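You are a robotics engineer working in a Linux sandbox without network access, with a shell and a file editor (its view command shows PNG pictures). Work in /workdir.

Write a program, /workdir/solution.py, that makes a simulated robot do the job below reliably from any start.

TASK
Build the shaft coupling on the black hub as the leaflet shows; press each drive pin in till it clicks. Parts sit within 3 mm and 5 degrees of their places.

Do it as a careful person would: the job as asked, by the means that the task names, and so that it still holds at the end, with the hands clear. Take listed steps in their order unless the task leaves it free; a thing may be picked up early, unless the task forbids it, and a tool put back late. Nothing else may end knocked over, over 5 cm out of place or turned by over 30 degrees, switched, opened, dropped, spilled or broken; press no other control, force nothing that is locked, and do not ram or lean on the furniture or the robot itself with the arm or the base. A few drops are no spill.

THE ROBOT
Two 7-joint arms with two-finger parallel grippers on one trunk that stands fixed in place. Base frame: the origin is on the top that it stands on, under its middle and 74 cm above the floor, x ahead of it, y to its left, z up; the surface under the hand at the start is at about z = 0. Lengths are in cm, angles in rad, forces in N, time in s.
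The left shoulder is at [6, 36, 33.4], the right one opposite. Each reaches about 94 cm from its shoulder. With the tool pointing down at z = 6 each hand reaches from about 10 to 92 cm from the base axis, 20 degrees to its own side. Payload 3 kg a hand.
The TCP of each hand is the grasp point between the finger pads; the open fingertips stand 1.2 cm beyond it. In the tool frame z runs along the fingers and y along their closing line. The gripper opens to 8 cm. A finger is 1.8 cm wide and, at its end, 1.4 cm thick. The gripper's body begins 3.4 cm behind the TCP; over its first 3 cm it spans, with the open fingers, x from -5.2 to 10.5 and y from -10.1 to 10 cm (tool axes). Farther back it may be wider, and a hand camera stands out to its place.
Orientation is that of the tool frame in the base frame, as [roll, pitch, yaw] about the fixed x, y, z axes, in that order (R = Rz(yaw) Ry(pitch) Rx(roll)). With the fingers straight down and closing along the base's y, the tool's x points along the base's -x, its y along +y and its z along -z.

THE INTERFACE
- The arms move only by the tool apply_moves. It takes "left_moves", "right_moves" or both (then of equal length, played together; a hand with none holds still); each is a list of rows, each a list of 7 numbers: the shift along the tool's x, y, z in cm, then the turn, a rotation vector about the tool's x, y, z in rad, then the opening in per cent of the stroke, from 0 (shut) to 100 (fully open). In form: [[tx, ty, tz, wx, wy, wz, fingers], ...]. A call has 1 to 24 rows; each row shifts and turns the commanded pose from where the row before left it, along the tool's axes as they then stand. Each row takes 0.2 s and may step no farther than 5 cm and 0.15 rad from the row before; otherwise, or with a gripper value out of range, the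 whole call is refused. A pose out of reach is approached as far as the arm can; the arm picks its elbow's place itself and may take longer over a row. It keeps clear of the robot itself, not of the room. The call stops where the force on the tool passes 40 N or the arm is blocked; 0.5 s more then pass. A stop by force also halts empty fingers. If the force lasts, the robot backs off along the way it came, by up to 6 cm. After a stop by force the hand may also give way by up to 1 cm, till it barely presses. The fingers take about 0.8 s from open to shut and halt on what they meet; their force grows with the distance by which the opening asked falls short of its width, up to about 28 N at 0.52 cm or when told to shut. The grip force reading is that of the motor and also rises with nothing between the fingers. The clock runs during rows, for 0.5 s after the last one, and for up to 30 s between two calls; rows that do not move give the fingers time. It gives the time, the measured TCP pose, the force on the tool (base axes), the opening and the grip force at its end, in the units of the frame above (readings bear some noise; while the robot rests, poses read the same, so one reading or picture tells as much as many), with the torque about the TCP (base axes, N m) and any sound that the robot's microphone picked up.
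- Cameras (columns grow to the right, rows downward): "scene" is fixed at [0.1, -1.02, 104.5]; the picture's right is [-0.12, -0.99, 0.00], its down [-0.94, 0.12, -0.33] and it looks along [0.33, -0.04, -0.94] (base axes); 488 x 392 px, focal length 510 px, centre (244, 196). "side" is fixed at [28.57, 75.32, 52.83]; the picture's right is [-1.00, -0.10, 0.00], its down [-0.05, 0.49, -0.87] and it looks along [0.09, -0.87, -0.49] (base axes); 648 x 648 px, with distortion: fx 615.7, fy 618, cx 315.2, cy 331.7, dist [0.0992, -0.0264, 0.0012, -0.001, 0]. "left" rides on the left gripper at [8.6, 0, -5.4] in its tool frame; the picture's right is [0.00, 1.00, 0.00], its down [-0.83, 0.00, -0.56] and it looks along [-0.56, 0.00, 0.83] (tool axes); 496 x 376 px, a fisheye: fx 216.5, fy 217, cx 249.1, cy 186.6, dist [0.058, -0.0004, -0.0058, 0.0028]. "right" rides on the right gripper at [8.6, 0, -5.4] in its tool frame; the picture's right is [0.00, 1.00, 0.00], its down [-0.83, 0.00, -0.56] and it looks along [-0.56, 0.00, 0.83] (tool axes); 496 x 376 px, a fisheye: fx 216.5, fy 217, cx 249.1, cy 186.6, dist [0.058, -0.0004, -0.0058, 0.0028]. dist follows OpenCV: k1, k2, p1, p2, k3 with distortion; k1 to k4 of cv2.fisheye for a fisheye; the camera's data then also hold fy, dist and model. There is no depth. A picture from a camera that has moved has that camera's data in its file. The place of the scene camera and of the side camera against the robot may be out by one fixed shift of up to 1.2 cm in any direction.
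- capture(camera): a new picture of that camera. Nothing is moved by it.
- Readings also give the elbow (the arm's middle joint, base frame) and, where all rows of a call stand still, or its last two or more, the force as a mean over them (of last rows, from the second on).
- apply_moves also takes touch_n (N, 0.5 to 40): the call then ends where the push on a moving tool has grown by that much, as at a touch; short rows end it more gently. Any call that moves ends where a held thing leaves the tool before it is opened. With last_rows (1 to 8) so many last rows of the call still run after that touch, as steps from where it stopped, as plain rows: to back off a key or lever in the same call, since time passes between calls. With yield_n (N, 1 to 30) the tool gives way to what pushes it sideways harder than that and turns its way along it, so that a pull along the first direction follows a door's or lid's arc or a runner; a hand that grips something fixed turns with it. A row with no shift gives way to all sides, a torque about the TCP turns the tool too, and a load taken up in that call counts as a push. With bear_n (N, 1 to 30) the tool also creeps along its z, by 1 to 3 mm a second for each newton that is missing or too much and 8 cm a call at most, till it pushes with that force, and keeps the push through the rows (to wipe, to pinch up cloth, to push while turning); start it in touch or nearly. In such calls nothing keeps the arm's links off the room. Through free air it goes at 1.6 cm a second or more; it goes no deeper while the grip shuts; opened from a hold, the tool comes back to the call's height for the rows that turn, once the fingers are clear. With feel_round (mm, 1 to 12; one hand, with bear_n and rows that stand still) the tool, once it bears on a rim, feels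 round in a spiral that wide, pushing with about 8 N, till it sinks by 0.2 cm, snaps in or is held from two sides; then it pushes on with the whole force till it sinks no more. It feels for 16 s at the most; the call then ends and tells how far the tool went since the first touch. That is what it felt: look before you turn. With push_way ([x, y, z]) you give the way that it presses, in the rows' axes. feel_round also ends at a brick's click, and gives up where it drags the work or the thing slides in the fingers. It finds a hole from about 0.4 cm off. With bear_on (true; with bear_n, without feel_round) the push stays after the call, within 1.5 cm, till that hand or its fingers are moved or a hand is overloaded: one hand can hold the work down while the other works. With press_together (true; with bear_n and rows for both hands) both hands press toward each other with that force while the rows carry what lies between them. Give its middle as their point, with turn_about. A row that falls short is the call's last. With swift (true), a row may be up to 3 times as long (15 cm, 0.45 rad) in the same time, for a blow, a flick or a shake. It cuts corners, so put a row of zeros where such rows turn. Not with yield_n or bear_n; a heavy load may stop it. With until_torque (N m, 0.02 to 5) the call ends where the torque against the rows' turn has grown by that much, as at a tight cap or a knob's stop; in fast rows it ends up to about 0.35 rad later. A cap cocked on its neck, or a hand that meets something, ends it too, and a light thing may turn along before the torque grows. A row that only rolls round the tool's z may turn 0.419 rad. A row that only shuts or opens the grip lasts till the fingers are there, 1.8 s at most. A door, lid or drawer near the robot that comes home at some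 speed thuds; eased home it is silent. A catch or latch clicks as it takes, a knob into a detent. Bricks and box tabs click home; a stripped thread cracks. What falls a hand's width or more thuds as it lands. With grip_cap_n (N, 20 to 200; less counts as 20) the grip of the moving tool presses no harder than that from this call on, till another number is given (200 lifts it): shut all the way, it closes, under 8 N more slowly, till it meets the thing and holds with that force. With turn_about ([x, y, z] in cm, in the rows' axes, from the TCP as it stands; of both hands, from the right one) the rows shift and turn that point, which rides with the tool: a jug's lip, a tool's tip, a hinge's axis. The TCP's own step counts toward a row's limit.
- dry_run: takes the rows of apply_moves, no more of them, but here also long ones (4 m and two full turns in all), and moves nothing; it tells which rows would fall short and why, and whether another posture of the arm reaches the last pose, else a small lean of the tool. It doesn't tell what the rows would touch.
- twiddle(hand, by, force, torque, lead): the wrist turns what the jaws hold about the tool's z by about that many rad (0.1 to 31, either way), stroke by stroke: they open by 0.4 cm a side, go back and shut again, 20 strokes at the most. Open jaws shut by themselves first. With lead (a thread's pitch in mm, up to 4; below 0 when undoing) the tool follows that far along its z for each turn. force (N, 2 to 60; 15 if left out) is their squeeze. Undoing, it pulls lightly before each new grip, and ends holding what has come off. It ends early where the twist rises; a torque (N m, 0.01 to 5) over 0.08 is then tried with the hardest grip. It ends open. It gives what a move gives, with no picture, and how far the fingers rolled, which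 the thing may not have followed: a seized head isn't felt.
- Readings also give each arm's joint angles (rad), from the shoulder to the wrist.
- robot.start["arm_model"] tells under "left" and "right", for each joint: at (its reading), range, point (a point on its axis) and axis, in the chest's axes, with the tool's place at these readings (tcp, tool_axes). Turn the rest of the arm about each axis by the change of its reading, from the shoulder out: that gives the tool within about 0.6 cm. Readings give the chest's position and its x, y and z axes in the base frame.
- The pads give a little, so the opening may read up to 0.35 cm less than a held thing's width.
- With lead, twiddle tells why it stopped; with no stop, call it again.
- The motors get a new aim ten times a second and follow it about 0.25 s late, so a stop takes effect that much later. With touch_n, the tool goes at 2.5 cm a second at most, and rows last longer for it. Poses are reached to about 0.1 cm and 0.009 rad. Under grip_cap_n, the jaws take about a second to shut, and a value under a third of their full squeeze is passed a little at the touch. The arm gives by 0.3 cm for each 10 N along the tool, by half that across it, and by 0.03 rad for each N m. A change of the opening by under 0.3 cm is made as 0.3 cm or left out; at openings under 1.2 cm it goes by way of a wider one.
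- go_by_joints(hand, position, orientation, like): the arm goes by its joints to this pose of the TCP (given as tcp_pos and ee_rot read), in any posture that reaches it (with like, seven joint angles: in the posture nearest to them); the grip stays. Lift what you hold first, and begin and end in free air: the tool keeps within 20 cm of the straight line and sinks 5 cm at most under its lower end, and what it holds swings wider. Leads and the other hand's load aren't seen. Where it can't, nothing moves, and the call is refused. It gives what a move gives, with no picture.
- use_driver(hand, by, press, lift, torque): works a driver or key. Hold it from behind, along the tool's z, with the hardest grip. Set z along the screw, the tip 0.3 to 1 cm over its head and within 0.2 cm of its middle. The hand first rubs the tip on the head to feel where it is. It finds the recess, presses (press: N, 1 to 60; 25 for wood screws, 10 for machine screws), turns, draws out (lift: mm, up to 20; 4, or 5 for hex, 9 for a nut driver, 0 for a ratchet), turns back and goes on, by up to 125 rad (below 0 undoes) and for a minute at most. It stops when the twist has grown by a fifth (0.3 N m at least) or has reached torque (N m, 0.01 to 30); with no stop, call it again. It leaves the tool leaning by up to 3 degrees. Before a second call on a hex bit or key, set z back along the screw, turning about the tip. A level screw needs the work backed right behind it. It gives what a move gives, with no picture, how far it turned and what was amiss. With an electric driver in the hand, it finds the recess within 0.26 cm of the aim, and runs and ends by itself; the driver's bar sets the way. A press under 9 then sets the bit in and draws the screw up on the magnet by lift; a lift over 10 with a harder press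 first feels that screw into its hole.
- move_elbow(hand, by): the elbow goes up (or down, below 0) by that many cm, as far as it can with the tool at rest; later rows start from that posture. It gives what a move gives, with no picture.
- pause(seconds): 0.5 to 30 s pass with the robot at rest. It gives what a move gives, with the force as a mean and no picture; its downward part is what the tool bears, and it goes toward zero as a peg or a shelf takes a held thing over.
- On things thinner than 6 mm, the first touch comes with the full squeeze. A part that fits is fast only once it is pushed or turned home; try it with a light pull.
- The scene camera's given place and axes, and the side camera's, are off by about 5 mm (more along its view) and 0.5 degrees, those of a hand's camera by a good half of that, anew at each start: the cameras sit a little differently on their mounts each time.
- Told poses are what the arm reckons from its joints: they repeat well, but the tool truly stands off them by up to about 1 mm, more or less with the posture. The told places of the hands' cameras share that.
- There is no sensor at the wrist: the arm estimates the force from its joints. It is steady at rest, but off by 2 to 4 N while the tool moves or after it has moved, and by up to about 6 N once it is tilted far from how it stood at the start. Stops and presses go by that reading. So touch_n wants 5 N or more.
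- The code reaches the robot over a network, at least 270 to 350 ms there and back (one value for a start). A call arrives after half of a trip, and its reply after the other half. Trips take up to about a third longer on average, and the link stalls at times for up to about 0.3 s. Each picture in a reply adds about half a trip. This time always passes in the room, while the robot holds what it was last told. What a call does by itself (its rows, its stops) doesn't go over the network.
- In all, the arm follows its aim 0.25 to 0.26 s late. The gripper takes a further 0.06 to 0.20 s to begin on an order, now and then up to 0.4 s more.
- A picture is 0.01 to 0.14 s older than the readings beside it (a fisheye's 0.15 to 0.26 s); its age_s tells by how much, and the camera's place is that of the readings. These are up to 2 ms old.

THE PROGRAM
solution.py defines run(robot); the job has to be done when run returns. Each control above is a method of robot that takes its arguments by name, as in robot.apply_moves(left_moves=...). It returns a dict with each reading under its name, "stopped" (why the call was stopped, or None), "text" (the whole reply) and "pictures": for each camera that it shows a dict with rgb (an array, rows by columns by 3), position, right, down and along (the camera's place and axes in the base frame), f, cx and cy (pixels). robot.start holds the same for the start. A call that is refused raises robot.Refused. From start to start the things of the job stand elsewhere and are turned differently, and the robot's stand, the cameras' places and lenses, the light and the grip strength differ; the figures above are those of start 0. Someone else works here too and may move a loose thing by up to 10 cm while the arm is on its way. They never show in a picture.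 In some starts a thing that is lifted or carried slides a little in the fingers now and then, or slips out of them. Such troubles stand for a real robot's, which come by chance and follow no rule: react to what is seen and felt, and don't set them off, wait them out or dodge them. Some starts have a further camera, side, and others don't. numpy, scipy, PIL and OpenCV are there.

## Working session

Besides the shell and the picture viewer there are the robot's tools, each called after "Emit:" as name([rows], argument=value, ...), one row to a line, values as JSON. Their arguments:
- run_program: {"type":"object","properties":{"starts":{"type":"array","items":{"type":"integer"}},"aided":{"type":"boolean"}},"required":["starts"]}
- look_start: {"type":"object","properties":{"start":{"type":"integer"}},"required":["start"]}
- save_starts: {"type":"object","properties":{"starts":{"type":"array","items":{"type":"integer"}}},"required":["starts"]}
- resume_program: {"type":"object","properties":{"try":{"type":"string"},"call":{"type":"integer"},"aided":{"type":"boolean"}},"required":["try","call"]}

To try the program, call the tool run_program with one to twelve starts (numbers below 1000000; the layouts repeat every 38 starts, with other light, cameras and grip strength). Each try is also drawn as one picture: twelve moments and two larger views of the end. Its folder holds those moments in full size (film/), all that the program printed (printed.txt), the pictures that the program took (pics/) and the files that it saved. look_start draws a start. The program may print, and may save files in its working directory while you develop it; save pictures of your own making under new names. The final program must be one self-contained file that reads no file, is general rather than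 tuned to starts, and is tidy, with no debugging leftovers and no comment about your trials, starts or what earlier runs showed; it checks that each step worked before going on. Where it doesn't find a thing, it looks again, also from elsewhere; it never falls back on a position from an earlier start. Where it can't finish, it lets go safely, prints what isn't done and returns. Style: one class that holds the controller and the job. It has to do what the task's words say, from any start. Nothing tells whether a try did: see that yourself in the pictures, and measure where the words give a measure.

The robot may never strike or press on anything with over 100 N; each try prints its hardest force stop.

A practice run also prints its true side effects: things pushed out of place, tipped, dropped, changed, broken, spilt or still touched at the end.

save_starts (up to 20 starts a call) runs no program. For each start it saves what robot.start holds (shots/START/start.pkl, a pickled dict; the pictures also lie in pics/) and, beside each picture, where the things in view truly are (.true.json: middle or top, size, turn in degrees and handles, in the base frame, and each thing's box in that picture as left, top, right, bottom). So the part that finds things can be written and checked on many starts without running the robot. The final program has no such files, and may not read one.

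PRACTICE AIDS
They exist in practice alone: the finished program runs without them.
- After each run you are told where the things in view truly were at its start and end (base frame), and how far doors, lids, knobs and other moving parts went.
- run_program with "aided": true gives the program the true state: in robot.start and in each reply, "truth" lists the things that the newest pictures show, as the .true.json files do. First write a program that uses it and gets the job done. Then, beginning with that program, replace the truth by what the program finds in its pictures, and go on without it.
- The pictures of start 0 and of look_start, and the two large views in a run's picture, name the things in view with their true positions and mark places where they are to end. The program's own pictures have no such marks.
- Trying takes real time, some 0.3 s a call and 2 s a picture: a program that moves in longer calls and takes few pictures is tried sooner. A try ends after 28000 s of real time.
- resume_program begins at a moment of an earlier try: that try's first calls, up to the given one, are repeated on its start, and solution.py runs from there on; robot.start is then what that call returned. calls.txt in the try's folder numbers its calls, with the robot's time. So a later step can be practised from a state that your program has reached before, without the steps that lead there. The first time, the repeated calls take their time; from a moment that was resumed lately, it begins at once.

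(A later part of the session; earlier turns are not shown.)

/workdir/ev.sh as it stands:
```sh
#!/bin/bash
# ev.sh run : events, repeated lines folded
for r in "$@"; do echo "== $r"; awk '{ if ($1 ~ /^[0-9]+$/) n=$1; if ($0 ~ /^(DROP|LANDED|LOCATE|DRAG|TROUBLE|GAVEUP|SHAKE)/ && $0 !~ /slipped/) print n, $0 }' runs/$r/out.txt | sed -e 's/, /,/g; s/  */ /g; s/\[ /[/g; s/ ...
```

```bash
cd /workdir; W=120 ./ev.sh 022_start{36,37,0,3,4,7} | grep -v "LANDED" | awk '{k=$2 $3; if ($2=="LOCATE") {split($0,a,"[][]"); gsub(/\.[0-9]*/,"",a[4]); k=k a[4]} else k=k $4 $5 $6 $7; c[k]++; if ($1=="==") delete c; if (c[k]<=2) print}'
```

```text
== 022_start36
120 DROP pin table [38. -6. 0.] hub [29.9 9.]
313 DROP collar cover [40. -18.2 0.] hub [29.9 8.8]
371 DROP collar hub [35.2 10.4 0.] hub [29.8 8.8]
388 LOCATE collar [31.5 9.6 2.5] 2.02 4.0 630 [32.01 9.51 4.65] [([0.09,0.19,4.9],139),([1.99,1.59,4.2],0)]
388 DRAG collar [32.01 9.51] 5.05 [0.97 -0.26 0.] 0.0 1.0 right
409 LOCATE collar [31.6 9.9 2.5] 1.99 4.0 612 [32. 9.48 4.61] [([0.1,0.22,4.8],141),([2.0,1.62,4.2],0)]
409 DRAG collar [32. 9.48] 5.01 [0.97 -0.26 0.] 0.0 1.0 right
430 DRAG collar [32.05 9.43] 4.99 [0.97 -0.26 0.] 0.0 0.5 right
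451 DRAG collar [32.16 9.29] 4.93 [0.97 -0.26 0.] 0.0 0.5 right
472 DRAG collar [32.32 9.15] 4.88 [0.97 -0.26 0.] 0.0 0.5 right
493 DRAG collar [32.42 9.06] 4.83 [0.97 -0.26 0.] 0.0 0.5 right
514 LOCATE collar [32.2 9.2 2.5] 1.87 4.0 595 [32.58 8.96 4.39] [([1.32,-2.56,4.2],0),([0.02,0.24,4.7],149),([1.42,2.14,
514 DRAG collar [32.58 8.96] 4.79 [1. 0. 0.] 0.0 0.0 right
535 LOCATE collar [32.4 9. 2.5] 1.85 4.0 585 [32.78 8.89 4.27] [([1.12,-2.49,4.2],0),([0.02,0.21,4.7],152),([1.22,2.21,4
535 DRAG collar [32.78 8.89] 4.67 [1. 0. 0.] 0.0 1.0 right
556 DRAG collar [32.81 8.89] 4.62 [1. 0. 0.] 0.0 1.7 right
564 GAVEUP fit fails 12 times over
716 DRAG collar [32.91 8.77] 4.49 [1. 0. 0.] 0.0 1.0 right
737 DRAG collar [32.82 8.84] 4.68 [1. 0. 0.] 0.0 1.0 right
758 DRAG collar [32.86 8.82] 4.6 [1. 0. 0.] 0.0 1.7 right
779 DRAG collar [32.85 8.84] 4.67 [1. 0. 0.] 0.0 1.0 right
800 DRAG collar [32.89 8.83] 4.65 [1. 0. 0.] 0.0 1.0 right
821 DRAG collar [32.92 8.81] 4.6 [1. 0. 0.] 0.0 1.7 right
842 DRAG collar [32.95 8.82] 4.61 [1. 0. 0.] 0.0 1.7 right
863 DRAG collar [32.97 8.82] 4.63 [1. 0. 0.] 0.0 1.0 right
871 GAVEUP fit fails 12 times over
== 022_start37
48 DROP spacer rack [35.5 20. 0.] hub [25.5 1.9]
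65 LOCATE spacer [39.3 21.2 2.5] 2.61 4.0 1980 [37.47 20.33 1.93] [([1.33,-0.23,2.5],0)]
65 DRAG spacer [37.47 20.33] 2.38 [0.87 0.5 0.] 0.0 0.0 right
149 DROP pin table [36. -12. 0.] hub [25.5 1.9]
190 DROP pin hub [21.1 -3.4 0.] hub [25.4 1.9]
351 DROP collar hub [21.5 -0.8 0.] hub [25.4 1.9]
368 LOCATE collar [22.5 0.7 2.5] 2.08 4.0 1051 [22.46 0.35 4.19] [([-0.26,0.05,4.2],0)]
476 TROUBLE the left hand has not got hold of the collar
548 LOCATE collar [20.2 -1.8 2.5] 1.38 4.0 345 [21.43 -1.25 4.21] [([1.47,-1.75,4.2],0),([-0.13,0.25,4.2],0),([-1.43,2.3
548 DRAG collar [21.43 -1.25] 4.61 [-0.71 -0.71 0.] 0.0 0.0 left
   x5
603 GAVEUP fit fails 12 times over
635 DROP buffer hub [21.2 -0.9 0.] hub [24.8 1.4]
652 LOCATE buffer [10.5 -1.4 2.5] 3.63 4.0 2839 [10.05 -1.3 0.87] [([-0.15,0.1,1.3],90)]
652 TROUBLE no hand can get at the buffer
666 LOCATE buffer [10. -1.2 2.5] 3.63 4.0 2904 [9.95 -1.3 0.93] [([-0.05,0.1,1.3],90)]
666 DRAG buffer [9.95 -1.3] 1.93 [-0. -1. 0.] 0.8 1.0 left
688 LOCATE buffer [10. -2. 2.5] 3.64 4.0 2896 [9.96 -1.92 1.04] [([-0.06,0.12,1.3],90)]
688 DRAG buffer [9.96 -1.92] 2.04 [-0. -1. 0.] 0.8 0.5 left
710 LOCATE buffer [10. -3.5 2.5] 3.29 4.0 2416 [10.07 -3.14 1.09] [([-0.17,0.04,1.3],90)]
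758 DROP buffer hub [18.6 2.9 0.] hub [24.8 1.4]
775 LOCATE buffer [1.3 13.6 2.5] 3.63 4.0 2176 [0.21 14.14 -0.56] [([0.09,0.06,1.3],90)]
806 LOCATE buffer [41.2 1.6 2.5] 3.59 4.0 2762 [41.27 1.63 0.9] [([-0.17,0.07,1.3],90)]
953 LOCATE buffer [27.1 -1.9 2.5] 2.92 4.0 2386 [27.64 -2.32 4.18] [([-0.04,0.02,4.8],0)]
1016 LOCATE buffer [27.1 -2. 2.5] 2.93 4.0 2382 [27.83 -2.46 4.25] [([-0.03,0.06,4.8],0)]
1112 DROP buffer cover [42.2 -29.4 0.] hub [25. 1.1]
1116 GAVEUP fit fails 12 times over
== 022_start0
71 DROP pin hub [29.2 -4.1 0.] hub [27.9 -8.5]
123 DROP pin hub [24.2 -6.4 0.] hub [28. -8.5]
141 LOCATE pin [-5.3 -4.2 2.5] 4.0 4.0 4674 [-10.16 -9.04 1.4] []
141 DRAG pin [-10.16 -9.04] 2.1 [-0.26 0.97 0.] 0.95 0.0 left
141 TROUBLE the left arm does not get to [-15. -10. 7.]
190 TROUBLE the pin does not find its way in
290 DROP pin hub [26.7 -5.2 0.] hub [27.9 -8.5]
306 LOCATE pin [56. -4. 2.5] 3.97 4.0 13114 [59.05 -5.1 0.82] []
306 TROUBLE no hand can get at the pin
380 LOCATE pin [6.1 -0.8 2.5] 3.1 4.0 2793 [1.41 -4.15 1.93] []
380 TROUBLE no hand can get at the pin
395 LOCATE pin [-5.2 -9.8 2.5] 4.0 4.0 4674 [-10.1 -14.62 1.8] []
395 TROUBLE the right arm does not get to [-11. -13. 8.]
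411 LOCATE pin [-5.2 -9.6 2.5] 4.0 4.0 4674 [-10.1 -14.45 1.8] []
411 TROUBLE the right arm does not get to [-11. -13. 8.]
427 DRAG pin [-10.1 -14.52] 2.5 [1. 0. 0.] 0.5 0.0 right
443 DRAG pin [-10.1 -14.41] 2.5 [1. 0. 0.] 0.5 0.5 right
472 DRAG pin [-10.1 -14.56] 2.3 [1. 0. 0.] 0.8 0.0 right
503 LOCATE pin [6.1 -0.8 2.5] 3.13 4.0 2124 [1.09 -4.3 2.06] []
535 TROUBLE no hand can look at [-6. -10. 1.]
535 GAVEUP fit fails 12 times over
544 DROP collar part [44.4 -27.2 0.] hub [27.9 -8.5]
581 DROP collar hub [26.7 -8.1 0.] hub [28. -8.6]
598 LOCATE collar [23.2 -12.8 2.5] 2.34 4.0 911 [23.96 -11.97 4.63] [([-0.06,-0.13,5.0],60)]
731 LOCATE collar [22.1 -15.2 2.5] 2.04 4.0 742 [23.23 -15.13 3.8] [([2.27,1.83,4.2],0),([0.37,0.33,4.2],0)]
731 DRAG collar [23.23 -15.13] 4.2 [-0.5 -0.87 0.] 0.0 0.0 left
757 LOCATE collar [7. -9.1 2.5] 2.79 4.0 1130 [6.6 -8.56 0.91] [([0.0,-0.14,1.2],90)]
797 LOCATE collar [46.3 -9.9 2.5] 2.74 4.0 1111 [46.51 -9.84 1.11] [([-0.01,-0.16,1.2],90)]
849 DROP buffer hub [28.8 -10. 0.] hub [27.5 -9.4]
865 LOCATE buffer [27.2 -13.7 2.5] 3.73 4.0 3493 [27.7 -12.97 4.63] [([-0.0,-0.03,5.3],56)]
937 LOCATE buffer [43.4 -13.1 2.5] 3.6 4.0 2781 [43.57 -13.06 0.89] [([0.03,-0.14,1.3],90)]
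1077 TROUBLE the buffer does not go home
1144 LOCATE buffer [23.1 -14.2 2.5] 3.79 4.0 5554 [24.58 -13.73 4.31] [([-0.28,1.63,4.8],0),([0.12,-0.87,5.1],90)]
1170 DROP buffer hub [28. -10. 0.] hub [27.5 -9.5]
1187 LOCATE buffer [24.5 -12.1 2.5] 3.24 4.0 3290 [25.08 -11.65 4.93] [([-0.18,-0.45,4.8],0),([0.22,2.25,6.2],171)]
1203 GAVEUP fit fails 12 times over
== 022_start3
224 DROP pin table [44. -4. 0.] hub [22.4 1.7]
389 DROP collar hub [24.6 5.2 0.] hub [22.4 1.7]
508 DROP buffer hub [16.6 2.9 0.] hub [22.4 1.6]
524 LOCATE buffer [19.5 2.7 2.5] 3.6 4.0 2551 [19. 2.67 5.04] [([0.0,-0.07,5.3],70)]
558 LOCATE buffer [39.1 0.4 2.5] 3.59 4.0 2682 [39.01 0.39 0.95] [([-0.01,-0.09,1.3],90)]
605 DROP buffer hub [23.8 1.3 0.] hub [22.3 1.6]
622 LOCATE buffer [23.3 -4.3 2.5] 3.69 4.0 2871 [23.44 -3.12 4.76] [([-0.04,-0.18,5.1],90)]
622 DRAG buffer [23.44 -3.12] 5.76 [0.26 -0.97 0.] 0.0 0.0 left
641 LOCATE buffer [23.1 -2.5 2.5] 3.68 4.0 2836 [23.44 -3.18 4.77] [([-0.14,-0.02,5.1],90)]
641 DRAG buffer [23.44 -3.18] 5.77 [0.26 -0.97 0.] 0.0 0.0 left
660 DRAG buffer [23.43 -3.14] 5.73 [0.26 -0.97 0.] 0.0 0.0 left
679 DRAG buffer [23.46 -3.2] 5.84 [0.26 -0.97 0.] 0.0 0.0 left
698 DRAG buffer [23.5 -3.21] 5.78 [0.26 -0.97 0.] 0.0 0.0 left
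717 DRAG buffer [23.53 -3.16] 5.8 [0.26 -0.97 0.] 0.0 0.0 left
736 LOCATE buffer [24. -2.7 2.5] 3.66 4.0 2763 [24.19 -3.52 4.81] [([-0.09,-0.08,5.1],90)]
769 LOCATE buffer [39.3 1.4 2.5] 3.59 4.0 2688 [39.32 1.47 0.98] [([-0.12,-0.07,1.3],90)]
816 DROP buffer hub [27. -0.9 0.] hub [22.3 1.6]
831 LOCATE buffer [34.3 -5.7 2.5] 3.59 4.0 2761 [34.75 -5.85 0.9] [([-0.15,-0.15,1.3],90)]
879 DROP buffer part [49.4 -15.6 0.] hub [22.3 1.6]
902 LOCATE buffer [55.3 -8.4 2.5] 0.42 4.0 22 [60.3 -9.86 5.71] []
999 DROP buffer hub [22.4 -3.7 0.] hub [22.2 1.5]
1020 LOCATE buffer [3.3 -5.2 2.5] 3.42 4.0 3191 [2.02 -5.4 0.6] [([0.18,0.1,1.3],90)]
1020 TROUBLE no hand can get at the buffer
1035 LOCATE buffer [2.2 -5.2 2.5] 3.38 4.0 3626 [1.89 -5.13 0.54] [([0.31,-0.17,1.3],90)]
1035 TROUBLE no hand can get at the buffer
1050 LOCATE buffer [2.2 -5.2 2.5] 3.38 4.0 3622 [1.88 -5.11 0.53] [([0.32,-0.19,1.3],90)]
1089 GAVEUP fit fails 12 times over
== 022_start4
48 DROP spacer hub [30.5 9.9 0.] hub [29.1 5.2]
67 LOCATE spacer [6.2 0.7 2.5] 2.97 4.0 3879 [3.04 -0.36 -0.82] []
67 TROUBLE no hand can get at the spacer
79 LOCATE spacer [2.5 25.7 2.5] 4.0 4.0 4792 [-2.27 29.64 7.32] []
79 TROUBLE no hand can get at the spacer
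87 TROUBLE no hand can look at [32. 10. 2.]
121 LOCATE spacer [6.5 -1.2 2.5] 3.26 4.0 2017 [1.52 -4.2 2.45] []
155 LOCATE spacer [6.5 -1.2 2.5] 3.23 4.0 2068 [1.49 -4.25 2.51] []
220 LOCATE spacer [6.5 -1. 2.5] 3.19 4.0 2372 [1.53 -4.12 1.85] []
220 GAVEUP fit fails 12 times over
261 DROP pin hub [32.3 6.2 0.] hub [29.1 5.2]
332 DROP pin hub [33.4 2.4 0.] hub [29. 5.4]
   x11
448 GAVEUP fit fails 12 times over
== 022_start7
147 DROP pin table [46. -10. 0.] hub [31.7 -0.9]
204 DROP pin hub [33.1 -6.1 0.] hub [31.6 -0.9]
273 DROP pin hub [28.8 1.4 0.] hub [31.8 -0.9]
395 DROP collar cover [51.2 -23. 0.] hub [31.7 -1.]
531 LOCATE collar [61.9 24.9 2.5] 0.71 3.0 5 [61.81 24.94 3.92] [([-0.21,0.06,2.2],0)]
584 LOCATE collar [12.2 -14.2 2.5] 0.73 3.0 242 [12.1 -15.47 2.55] [([0.4,0.77,2.2],0)]
634 LOCATE collar [51.8 34.8 2.5] 0.77 3.0 12 [51.97 34.57 4.] [([-0.07,-0.07,2.2],0)]
649 TROUBLE the left arm does not get to [18. -18. 10.]
734 LOCATE collar [17.5 -23.4 2.5] 1.92 4.0 540 [18.67 -22.66 -0.46] [([0.83,0.36,0.4],1)]
734 TROUBLE no hand can get at the collar
734 GAVEUP fit fails 12 times over
744 DROP buffer rack [36.7 20.5 0.] hub [31.5 -1.]
761 LOCATE buffer [40.3 20.4 2.5] 3.61 4.0 2858 [40.64 20.65 0.9] [([-0.14,0.05,1.3],90)]
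880 DROP buffer hub [36.7 -3.9 0.] hub [31.5 -1.2]
896 LOCATE buffer [32.7 -7.5 2.5] 2.6 4.0 2038 [33.66 -6.79 4.1] [([-0.16,-0.21,4.8],180)]
913 LOCATE buffer [33.3 -6.9 2.5] 2.56 4.0 1920 [33.53 -6.88 4.24] [([-0.03,-0.12,4.8],180)]
1033 GAVEUP fit fails 12 times over
```

```bash
cd /workdir && ls && wc -l src/*.py && cat build.sh final.sh && ls runs
```

```text
base.py
base2.py
build.sh
cam.py
core.py
e1.py
e2.py
ed.py
ev.sh
exp.py
exp_build.py
exp_drop.py
final.sh
fix3.npy
k0.py
kin.py
lay.py
layouts.pkl
meas.py
moved.py
off.py
p.py
pics
probe.pkl
proxy.py
racks.py
runs
sh.sh
shots
show.sh
slides.py
solution.py
src
src_v1
src_v2
src_v3
st.py
start0
t.py
t2.py
tools.py
tr.sh
v
  187 src/a_head.py
  169 src/a_vision.py
  267 src/b_motion.py
  198 src/c_see.py
  109 src/d_survey.py
  112 src/e_plan.py
  201 src/f_handle.py
  136 src/f_x_stray.py
  146 src/g_job.py
 1525 total
#!/bin/bash
# build.sh [extra files]: assemble solution.py from src/
cd /workdir
python3 - "$@" <<'PY'
import sys,glob
head=open('src/a_head.py').read(); i=head.index('\n\nclass CouplingBuilder')
s=head[:i]+open('src/a_vision.py').read()+head[i:]+''.join(open(f).read() for f in sorted(glob.glob('src/[b-y]_*.py')))
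open('core.py','w').write(s)
for f in sys.argv[1:]: s+=open(f).read()
if len(sys.argv)>1: open('solution.py','w').write(s)
PY
#!/bin/bash
# final.sh: the tidy solution.py, without the logging calls
cd /workdir; ./build.sh
grep -v 'self.robot.note(' core.py > solution.py
printf '\n\ndef run(robot):\n    CouplingBuilder(robot).build()\n' >> solution.py
python3 -c "import solution"
003_start0
004_start0
005_start0
006_start0
007_start1
007_start2
007_start3
007_start4
007_start5
007_start6
007_start7
007_start8
008_start0
009_start0
010_start10
010_start2
010_start3
010_start9
011_start0
012_start0
013_start0
013_start3
013_start9
014_start10
014_start17
014_start6
014_start7
015_start6
016_start6
017_start0
017_start3
017_start4
017_start6
017_start7
017_start9
018_start1
018_start10
018_start11
018_start13
018_start14
018_start18
018_start19
018_start2
018_start26
018_start27
018_start5
018_start8
019_start28
020_start1
020_start10
020_start13
020_start14
020_start19
020_start2
020_start26
020_start27
020_start28
020_start5
020_start6
020_start8
021_start12
021_start15
021_start16
021_start17
021_start20
021_start21
021_start22
021_start23
021_start24
021_start25
021_start29
021_start30
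022_start0
022_start28
022_start3
022_start31
022_start32
022_start33
022_start34
022_start35
022_start36
022_start37
022_start4
022_start7
```

```bash
cd /workdir && cat src/a_head.py src/a_vision.py
```

```text
"""Builds the pin-and-buffer shaft coupling on the black hub. Lengths in cm, angles in rad.

The hand cameras find the parts. Rings are picked from above and threaded under force guard. A pin lies
flat, so one hand picks it up and gives it to the other, which takes its thick end and presses it home.
"""
from itertools import chain, product
from types import SimpleNamespace as Record

import cv2
import numpy as np
from scipy.ndimage import gaussian_filter
from scipy.optimize import least_squares
from scipy.spatial.transform import Rotation

OTHER = {"left": "right", "right": "left"}
UP = np.array([0.0, 0.0, 1.0])
SIXTH = np.pi / 3
AZIMUTHS = np.arange(24) * np.pi / 12

# The arm: upper arm, forearm and wrist-to-TCP offsets, each in its own link's axes.
UPPER_ARM, FOREARM, HAND = np.array([[8.25, 0, 31.6], [-8.25, 0, 38.4], [-8.8, 0, 20.7]])
LENS = np.array([8.6, 0, -5.4])
STROKE, TIP = 8.0, 1.2
SELF_GUARD = 10.3  # the robot keeps its hands this far from a shoulder's axis

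# The parts. The "cover" is the silver driven hub. `seat` is the height of a part's underside once it is
# fitted, `grip` that of the TCP over the underside, and `width` what the jaws close on.
FACE, BOLT_RADIUS, PIN_TOP = 3.8, 4.66, 6.85
PIN_SHANK, PIN_THIN, SPIGOT_TOP, BOSS_TOP, COVER_HOLE = 3.0, 0.5, 5.4, 4.6, 1.39
PARTS = {
    "hub": Record(radius=6.8, height=FACE, grip=5.45, width=2.4),
    "spacer": Record(radius=2.3, bore=1.22, height=0.9, seat=FACE, grip=1.4, width=4.6),
    "pin": Record(radius=0.7, height=4.5, seat=PIN_TOP - 4.5, grip=4.3, width=1.4),
    "collar": Record(radius=1.2, bore=0.74, height=0.8, seat=FACE, grip=1.4, width=2.4),
    "buffer": Record(radius=1.3, bore=0.73, height=2.0, seat=FACE + 0.8, grip=1.6, width=2.6),
    "cover": Record(radius=6.8, bore=1.25, height=1.75, seat=FACE + 0.9, grip=3.6, width=5.0),
}
PIN = PARTS["pin"]
COLOUR = {"spacer": "pale", "pin": "pale", "cover": "pale", "collar": "collar", "buffer": "buffer"}
HOLES, CENTRE = range(6), 6
STEPS = [("spacer", CENTRE), *product(("pin", "collar", "buffer"), HOLES), ("cover", CENTRE)]
TRIES = 16
FREE_HEIGHT, DRAG = 10.5, 6.0
TILTS = (0.0, 0.25, -0.25, 0.5, 0.65, -0.37, 0.8, -0.45, 0.88, 0.95, -0.6)
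RACK_TOP, LEAFLET_TOP, LEAFLET_LEAN = 2.0, 27.0, 0.5
SURVEY = [(45, -14), (48, -40), (28, -42), (20, -14), (20, 14), (45, 14), (48, 40), (28, 42)]
SEARCH = [(x, y * side) for side in (-1, 1) for x, y in ((34, 8), (14, 8), (2, 18), (24, 26), (44, 28), (62, 34),
                                                          (60, 54), (42, 56), (22, 56))]


def turn_y(a):
    c, s, o = np.cos(a), np.sin(a), np.zeros_like(a)
    return np.stack([c, o, s, o, o + 1, o, -s, o, c], -1).reshape(np.shape(a) + (3, 3))


def turn_z(a):
    c, s, o = np.cos(a), np.sin(a), np.zeros_like(a)
    return np.stack([c, -s, o, s, c, o, o, o, o + 1], -1).reshape(np.shape(a) + (3, 3))


def wrap(a, period=2 * np.pi):
    return (a + period / 2) % period - period / 2


def heading(a):
    return np.stack([np.cos(a), np.sin(a), np.zeros_like(a)], -1)


def at(xy, z=0.0):
    return np.array([xy[0], xy[1], z], float)


def apart(a, b):
    return float(np.hypot(a[0] - b[0], a[1] - b[1]))


def changed(record, **changes):
    return Record(**{**vars(record), **changes})


def downward(azimuth, tilt=0.0):
    """Tool axes with the fingers down and the camera toward azimuth; tilt raises the camera."""
    return turn_z(azimuth) @ np.diag([1.0, -1.0, -1.0]) @ turn_y(tilt)


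def azimuth_of(axes):
    return float(np.arctan2(axes[0, 1], -axes[1, 1]))


def way_out(axes):
    """The way in which a hand leaves the table: back along its fingers and upward."""
    return (UP - axes[:, 2]) / np.linalg.norm(UP - axes[:, 2])


def circle(centre, radius, count=32):
    outward = heading(np.arange(count) * 2 * np.pi / count)
    return centre + radius * outward, outward


def block(xy, top, radius=0.0, half=(0.0, 0.0), yaw=0.0, bottom=-9.0, lean=0.0):
    """An obstacle: an upright box with rounded corners, leaning along its own x."""
    return [xy[0], xy[1], yaw, half[0], half[1], radius, bottom, top, lean]


def hull(obstacle, spare):
    """Points around an upright block, so far outside it."""
    x, y, yaw, hx, hy, radius, bottom, top, _ = obstacle
    rim, outward = circle(np.zeros(3), radius + spare, 16)
    rim = at((x, y)) + (rim + np.sign(outward) * [hx, hy, 0]) @ turn_z(yaw).T
    return np.r_[rim + max(bottom, 0) * UP, rim + top * UP]


def gaps(balls, blocks):
    """For each set of balls (..., n, 4), the least distance to any of the blocks."""
    least = np.full(balls.shape[:-2], 99.0)
    low, high = balls[..., :3].reshape(-1, 3).min(0) - 12, balls[..., :3].reshape(-1, 3).max(0) + 12
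    for x, y, yaw, hx, hy, radius, bottom, top, lean in blocks:
        span = np.hypot(hx, hy) + radius + abs(lean) * top
        if not (low[0] - span < x < high[0] + span and low[1] - span < y < high[1] + span and low[2] < top):
            continue
        dx, dy, z = balls[..., 0] - x, balls[..., 1] - y, balls[..., 2]
        u = (np.abs(dx * np.cos(yaw) + dy * np.sin(yaw) - lean * z) - hx) / np.hypot(1, lean)
        v = np.abs(dy * np.cos(yaw) - dx * np.sin(yaw)) - hy
        side = np.hypot(np.maximum(u, 0), np.maximum(v, 0)) + np.minimum(np.maximum(u, v), 0) - radius
        over = np.maximum(z - top, bottom - z)
        gap = np.hypot(np.maximum(side, 0), np.maximum(over, 0)) + np.minimum(np.maximum(side, over), 0)
        least = np.minimum(least, (gap - balls[..., 3]).min(-1))
    return least


def placed(balls, position, axes):
    """Tool-frame balls (n, 4) in the base frame, for one pose or a stack of poses."""
    centres = np.asarray(position)[..., None, :] + balls[:, :3] @ np.swapaxes(axes, -1, -2)
    return np.concatenate([centres, np.broadcast_to(balls[:, 3:], centres.shape[:-1] + (1,))], -1)


def finger_balls(opening, sides=(-1, 1)):
    return np.array([[x, side * (opening / 2 + share * min(2.65, 1.4 + 0.35 * (TIP - z))), z, 0.0]
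                     for z in (TIP, 0.5, -0.3, -1.2, -2.3, -3.4) for x in (-0.9, 0, 0.9)
                     for share in (0, 0.33, 0.67, 1) for side in sides])


def load_balls(load):
    """Points on the outside of a held part, in the tool frame."""
    part = PARTS[load.kind]
    points = np.concatenate([circle(z * UP, part.radius, 8 + 4 * int(part.radius))[0] for z in (0, part.height)])
    return placed(np.c_[points, np.zeros(len(points))], load.base, load.axes)


TOP = block((0, 0), 0, half=(200, 200), bottom=-99)
BODY = np.array([[x, y, z, 1.0] for x, z in ((-1.3, -4.4), (1.3, -4.4), (-2.2, -7), (2.2, -7), (-2.2, -9), (2.2, -9))
                 for y in np.linspace(-9.3, 9.3, 13)]
                + [[-4.7, y, z, 0.6] for y in (-1.5, 0, 1.5) for z in (-4.9, -6.3, -7.7, -9)]
                + [[8.4, y, -6.9, 2.1] for y in (-0.8, 0.8)]
                + [[6, 0, -9, 2], [0, 0, -13, 5.5], [0, 0, -18, 5.5], [0, 0, -24, 5.5]])


def least_height(tilt):
    """How low the TCP of a tilted hand may come over the table."""
    return 0.17 - gaps(placed(np.r_[BODY, finger_balls(0.0)], np.zeros(3), downward(0.0, tilt)), [TOP])


class CouplingBuilder:
    """Drives the robot and does the job. A step that fails raises RuntimeError."""

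    def __init__(self, robot):
        self.robot = robot
        self.reading = robot.start
        self.clicked = False
        self.arms = {}
        for hand in OTHER:
            model = robot.start["arm_model"][hand]
            way = np.sign(model["axis"][0][2])
            low, high = np.array(model["range"]).T
            self.arms[hand] = Record(
                shoulder=np.array(model["point"][0]) + robot.start["chest position"], low=low, high=high,
                signs=np.array([way, 1, way, 1, way, 1, way]), aim=self.pose(hand), opening=STROKE, load=None,
                parked=False, bad_poses=[], lens_fix=np.zeros(6), table_colour=np.array([80.0, 98.0, 83.0]))
            self.arms[hand].resting = self.arm_blocks(hand, self.easiest(hand, *self.rest_pose(hand))[0], spare=2.0)
        self.parts = []
        self.hub = None
        self.stacks = [[] for _ in range(CENTRE + 1)]
        self.unchecked = None  # the hand and its load, from the moment that a part may have come off on the hub
        self.lost = None  # the kind and last place of a part that has fallen or does not lie as it should
        self.rack = []
        self.table = np.array([[-5.0, -48.0], [68.0, 48.0]])  # two corners; a cautious guess till it has been seen
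        self.leaflet = block((70, 0), LEAFLET_TOP, half=(20, 60))


def corrected(view, fix):
    """The view with its camera shifted and turned by a small correction in the camera's own axes."""
    position, axes = view.told
    return changed(view, position=position + axes @ fix[:3], axes=axes @ Rotation.from_rotvec(fix[3:]).as_matrix())


def project(view, points):
    local = (points - view.position) @ view.axes
    off_axis = np.hypot(local[..., 0], local[..., 1]) + 1e-9
    angle = np.arctan2(off_axis, local[..., 2])
    radius = angle * np.polyval([*view.dist[::-1], 1], np.minimum(angle, 1.5) ** 2)
    return local[..., :2] * (radius / off_axis)[..., None] * view.focal + view.centre


def masked(view, *shapes):
    """The view with what the shapes (sets of points) hide blanked out."""
    hidden = np.zeros(view.image.shape[:2], np.uint8)
    for points in shapes:
        pixels = project(view, points[:, :3])
        cv2.fillConvexPoly(hidden, cv2.convexHull(pixels.round().astype(np.int32)), 1)
    return changed(view, image=np.where(cv2.dilate(hidden, np.ones((3, 3)))[..., None], np.float32("nan"), view.image))


def sample(view, pixels):
    """Red, green and blue at the pixels, as multiples of the table's; NaN where the view shows nothing."""
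    pixels = np.asarray(pixels, np.float32)
    flat = pixels if pixels.ndim == 3 else pixels.reshape(1, -1, 2)
    values = cv2.remap(view.image, flat[..., 0], flat[..., 1], cv2.INTER_LINEAR, borderValue=(np.nan,) * 3)
    return np.moveaxis(values.reshape(pixels.shape[:-1] + (3,)), -1, 0)


def top_view(view, corners, z, cell, within=np.inf):
    """A rectangle of the level plane at height z, up to so far from the camera: its points and their colours."""
    x, y = (np.arange(max(c - within, low), max(min(c + within, high), c - within + 1, low + 1), cell)
            for c, low, high in zip(view.position, *corners))
    points = np.stack(np.meshgrid(x, y, [z], indexing="ij"), -1)[:, :, 0]
    return points, colours(view, points)


def colours(view, points):
    """Which materials show at the points, from colour ratios against the green top."""
    red, green, blue = sample(view, project(view, points))
    warm, cool, light = np.log(red / green), np.log(blue / green), np.log(green)
    grey = (warm > 0.09) & (warm < 0.36) & (cool > -0.02) & (warm + cool > 0.19)
    return Record(shown=np.isfinite(green), table=(np.abs(warm) < 0.1) & (np.abs(cool) < 0.09) & (light > -2),
                  pale=grey & (light > -0.3), dark=grey & (cool > 0.1) & (light <= -0.3), buffer=warm > 0.75,
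                  collar=(warm > 0.12) & (cool < -0.16) & (cool < -0.95 * warm),
                  wood=(warm > 0.25) & (warm < 0.8) & (cool < -0.3 * warm) & (cool > -0.95 * warm))


def stencil(cell, reach):
    steps = np.arange(-np.ceil(reach / cell), np.ceil(reach / cell) + 1) * cell
    return np.meshgrid(steps, steps, indexing="ij")


def share(mask, shape):
    """At every cell, the share of the stencil's shape that the mask fills."""
    return cv2.filter2D(mask.astype(np.float32), -1, shape.astype(np.float32) / shape.sum(), borderType=cv2.BORDER_CONSTANT)


def peaks(score, least, cells):
    """Cells where the score passes `least` and is the highest within so many cells, best first."""
    score = score.copy()
    while score.max() > least:
        i, j = np.unravel_index(score.argmax(), score.shape)
        yield i, j, float(score[i, j])
        cv2.circle(score, (int(j), int(i)), int(cells), -1.0, -1)


def largest_patch(mask, cells):
    """The largest connected part of a mask that is at least so many cells wide."""
    wide = cv2.morphologyEx(mask.astype(np.uint8), cv2.MORPH_OPEN, np.ones((cells, cells)))
    labels = cv2.connectedComponents(wide)[1]
    return labels == 1 + np.bincount(labels.ravel(), minlength=2)[1:].argmax()


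def outline(view, xy, radius, bottom, top, count=32):
    """The silhouette of an upright cylinder: its top rim on the far side, its foot on the near side."""
    points, outward = circle(at(xy), radius, count)
    points[:, 2] = np.where(((points - view.position) * outward).sum(1) > 0, top, bottom)
    return points, outward


def pin_outline(view, centre, way):
    """The bright part of a lying pin, `way` leading from its thick end to its thin one."""
    stations = np.r_[np.linspace(0.3, PIN_SHANK - 0.3, 7), np.linspace(PIN_SHANK + 0.3, PIN.height - 0.3, 4)]
    spine = centre + 0.12 * UP + np.outer(stations - PIN.height / 2, way)
    radii = np.where(stations < PIN_SHANK, PIN.radius, PIN_THIN)[:, None] * 0.88
    sight = centre - view.position
    across = np.cross(way, sight) / np.linalg.norm(np.cross(way, sight))
    points, outward = [spine + radii * across, spine - radii * across], [across + 0 * spine, -across + 0 * spine]
    angles = np.linspace(-0.7, 0.7, 5)[:, None]
    for sign, radius in ((-1, PIN.radius - 0.1), (1, PIN_THIN - 0.1)):
        end = centre + sign * way * (PIN.height / 2 - 0.05)
        points.append(end + radius * (np.cos(angles) * UP + np.sin(angles) * np.cross(UP, way)))
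        outward.append(sign * way + 0 * angles)
    return np.concatenate(points), np.concatenate(outward)


def taper(view, xy, yaw):
    """By how much a lying pin is wider at its rear than at its front."""
    along, across = np.meshgrid(np.linspace(1.0, 1.8, 9), np.linspace(-0.95, 0.95, 20))
    ends = (at(xy, PIN.radius) + np.stack([side * along, across, 0 * along], -1) @ turn_z(yaw).T for side in (-1, 1))
    rear, front = (np.nan_to_num(ink("grey", *sample(view, project(view, end)))).mean() for end in ends)
    return float(np.clip(1.9 * (rear - front), -0.3, 0.3))


def stands_upright(view, xy):
    """Whether a buffer shows its dark bore on top. The contrast fades with the distance."""
    top = at(xy, PARTS["buffer"].height)
    bore, wall = (sample(view, project(view, circle(top, radius, 16)[0]))[0].mean() for radius in (0.4, 1.0))
    return not bore / wall > 0.45 + np.linalg.norm(view.position - top) / 130


def box_outline(view, xy, yaw, half, top):
    """The silhouette of a box that stands on the table."""
    steps = np.array([-0.8, -0.6, -0.4, 0.4, 0.6, 0.8])
    local = np.array([(s, side, 0) for side in (-1, 1) for s in steps] + [(side, s, 0) for side in (-1, 1) for s in steps])
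    points, outward = at(xy) + (local * at(half)) @ turn_z(yaw).T, np.trunc(local) @ turn_z(yaw).T
    points[:, 2] = np.where(((points - view.position) * outward).sum(1) > 0, top, 0)
    return points, outward


def ink(name, red, green, blue):
    """A quantity that is high on a material and low on what surrounds it."""
    if name == "grey":
        return np.clip(np.log(red * blue / green ** 2) / 0.36, 0, 1)
    if name == "wood":
        return np.clip(np.log(red / green) / 0.45, 0, 1)
    return {"light": green, "shade": -green, "buffer": red - green, "collar": (red + green) / 2 - blue}[name]


def edge_near(view, points, outward, material, reach):
    """Where the ink falls off most steeply near each outline point."""
    pixels = project(view, points)
    ways = project(view, points + 0.02 * outward) - pixels
    ways /= np.linalg.norm(ways, axis=1, keepdims=True)
    steps = np.arange(-reach - 0.75, reach + 0.8, 0.25)
    profile = ink(material, *sample(view, pixels[:, None] + steps[:, None] * ways[:, None]))
    fall = np.nan_to_num(profile[:, :-6] - profile[:, 6:])
    best = fall[:, 1:-1].argmax(1) + 1
    before, peak, after = (fall[np.arange(len(best)), best + k] for k in (-1, 0, 1))
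    offset = steps[best + 3] + 0.125 * np.clip((before - after) / np.minimum(before - 2 * peak + after, -1e-6), -1, 1)
    shown = np.isfinite(profile[:, np.abs(steps) < 2.3]).all(1)
    return Record(pixels=pixels + offset[:, None] * ways, ways=ways, shown=shown,
                  found=shown & (peak > 0.15) & (peak >= np.maximum(before, after)))


def fit_edges(model, guess, spread, reaches=(5, 3, 2, 2)):
    """Fits model(x) -> [(view, points, outward, material)] to the edges in the pictures.

    Returns x and how well it fits, from 0 to 1."""
    x = guess = np.array(guess, float)
    for reach in reaches:
        edges = [edge_near(*outline, reach) for outline in model(x)]

        def misses(x):
            return np.concatenate([((project(view, points) - edge.pixels) * edge.ways).sum(1)[edge.found]
                                   for (view, points, _, _), edge in zip(model(x), edges)])

        def residuals(x):
            miss = misses(x) * 4 / reach
            return np.r_[reach / 4 * np.sign(miss) * np.sqrt(np.log1p(miss ** 2)), 0.3 * (x - guess) / spread]

        x = least_squares(residuals, x, x_scale=spread, max_nfev=12).x
    shown = np.concatenate([edge.shown for edge in edges])
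    return x, np.exp(-misses(x) ** 2).sum() / max(shown.sum(), 0.4 * len(shown))
```

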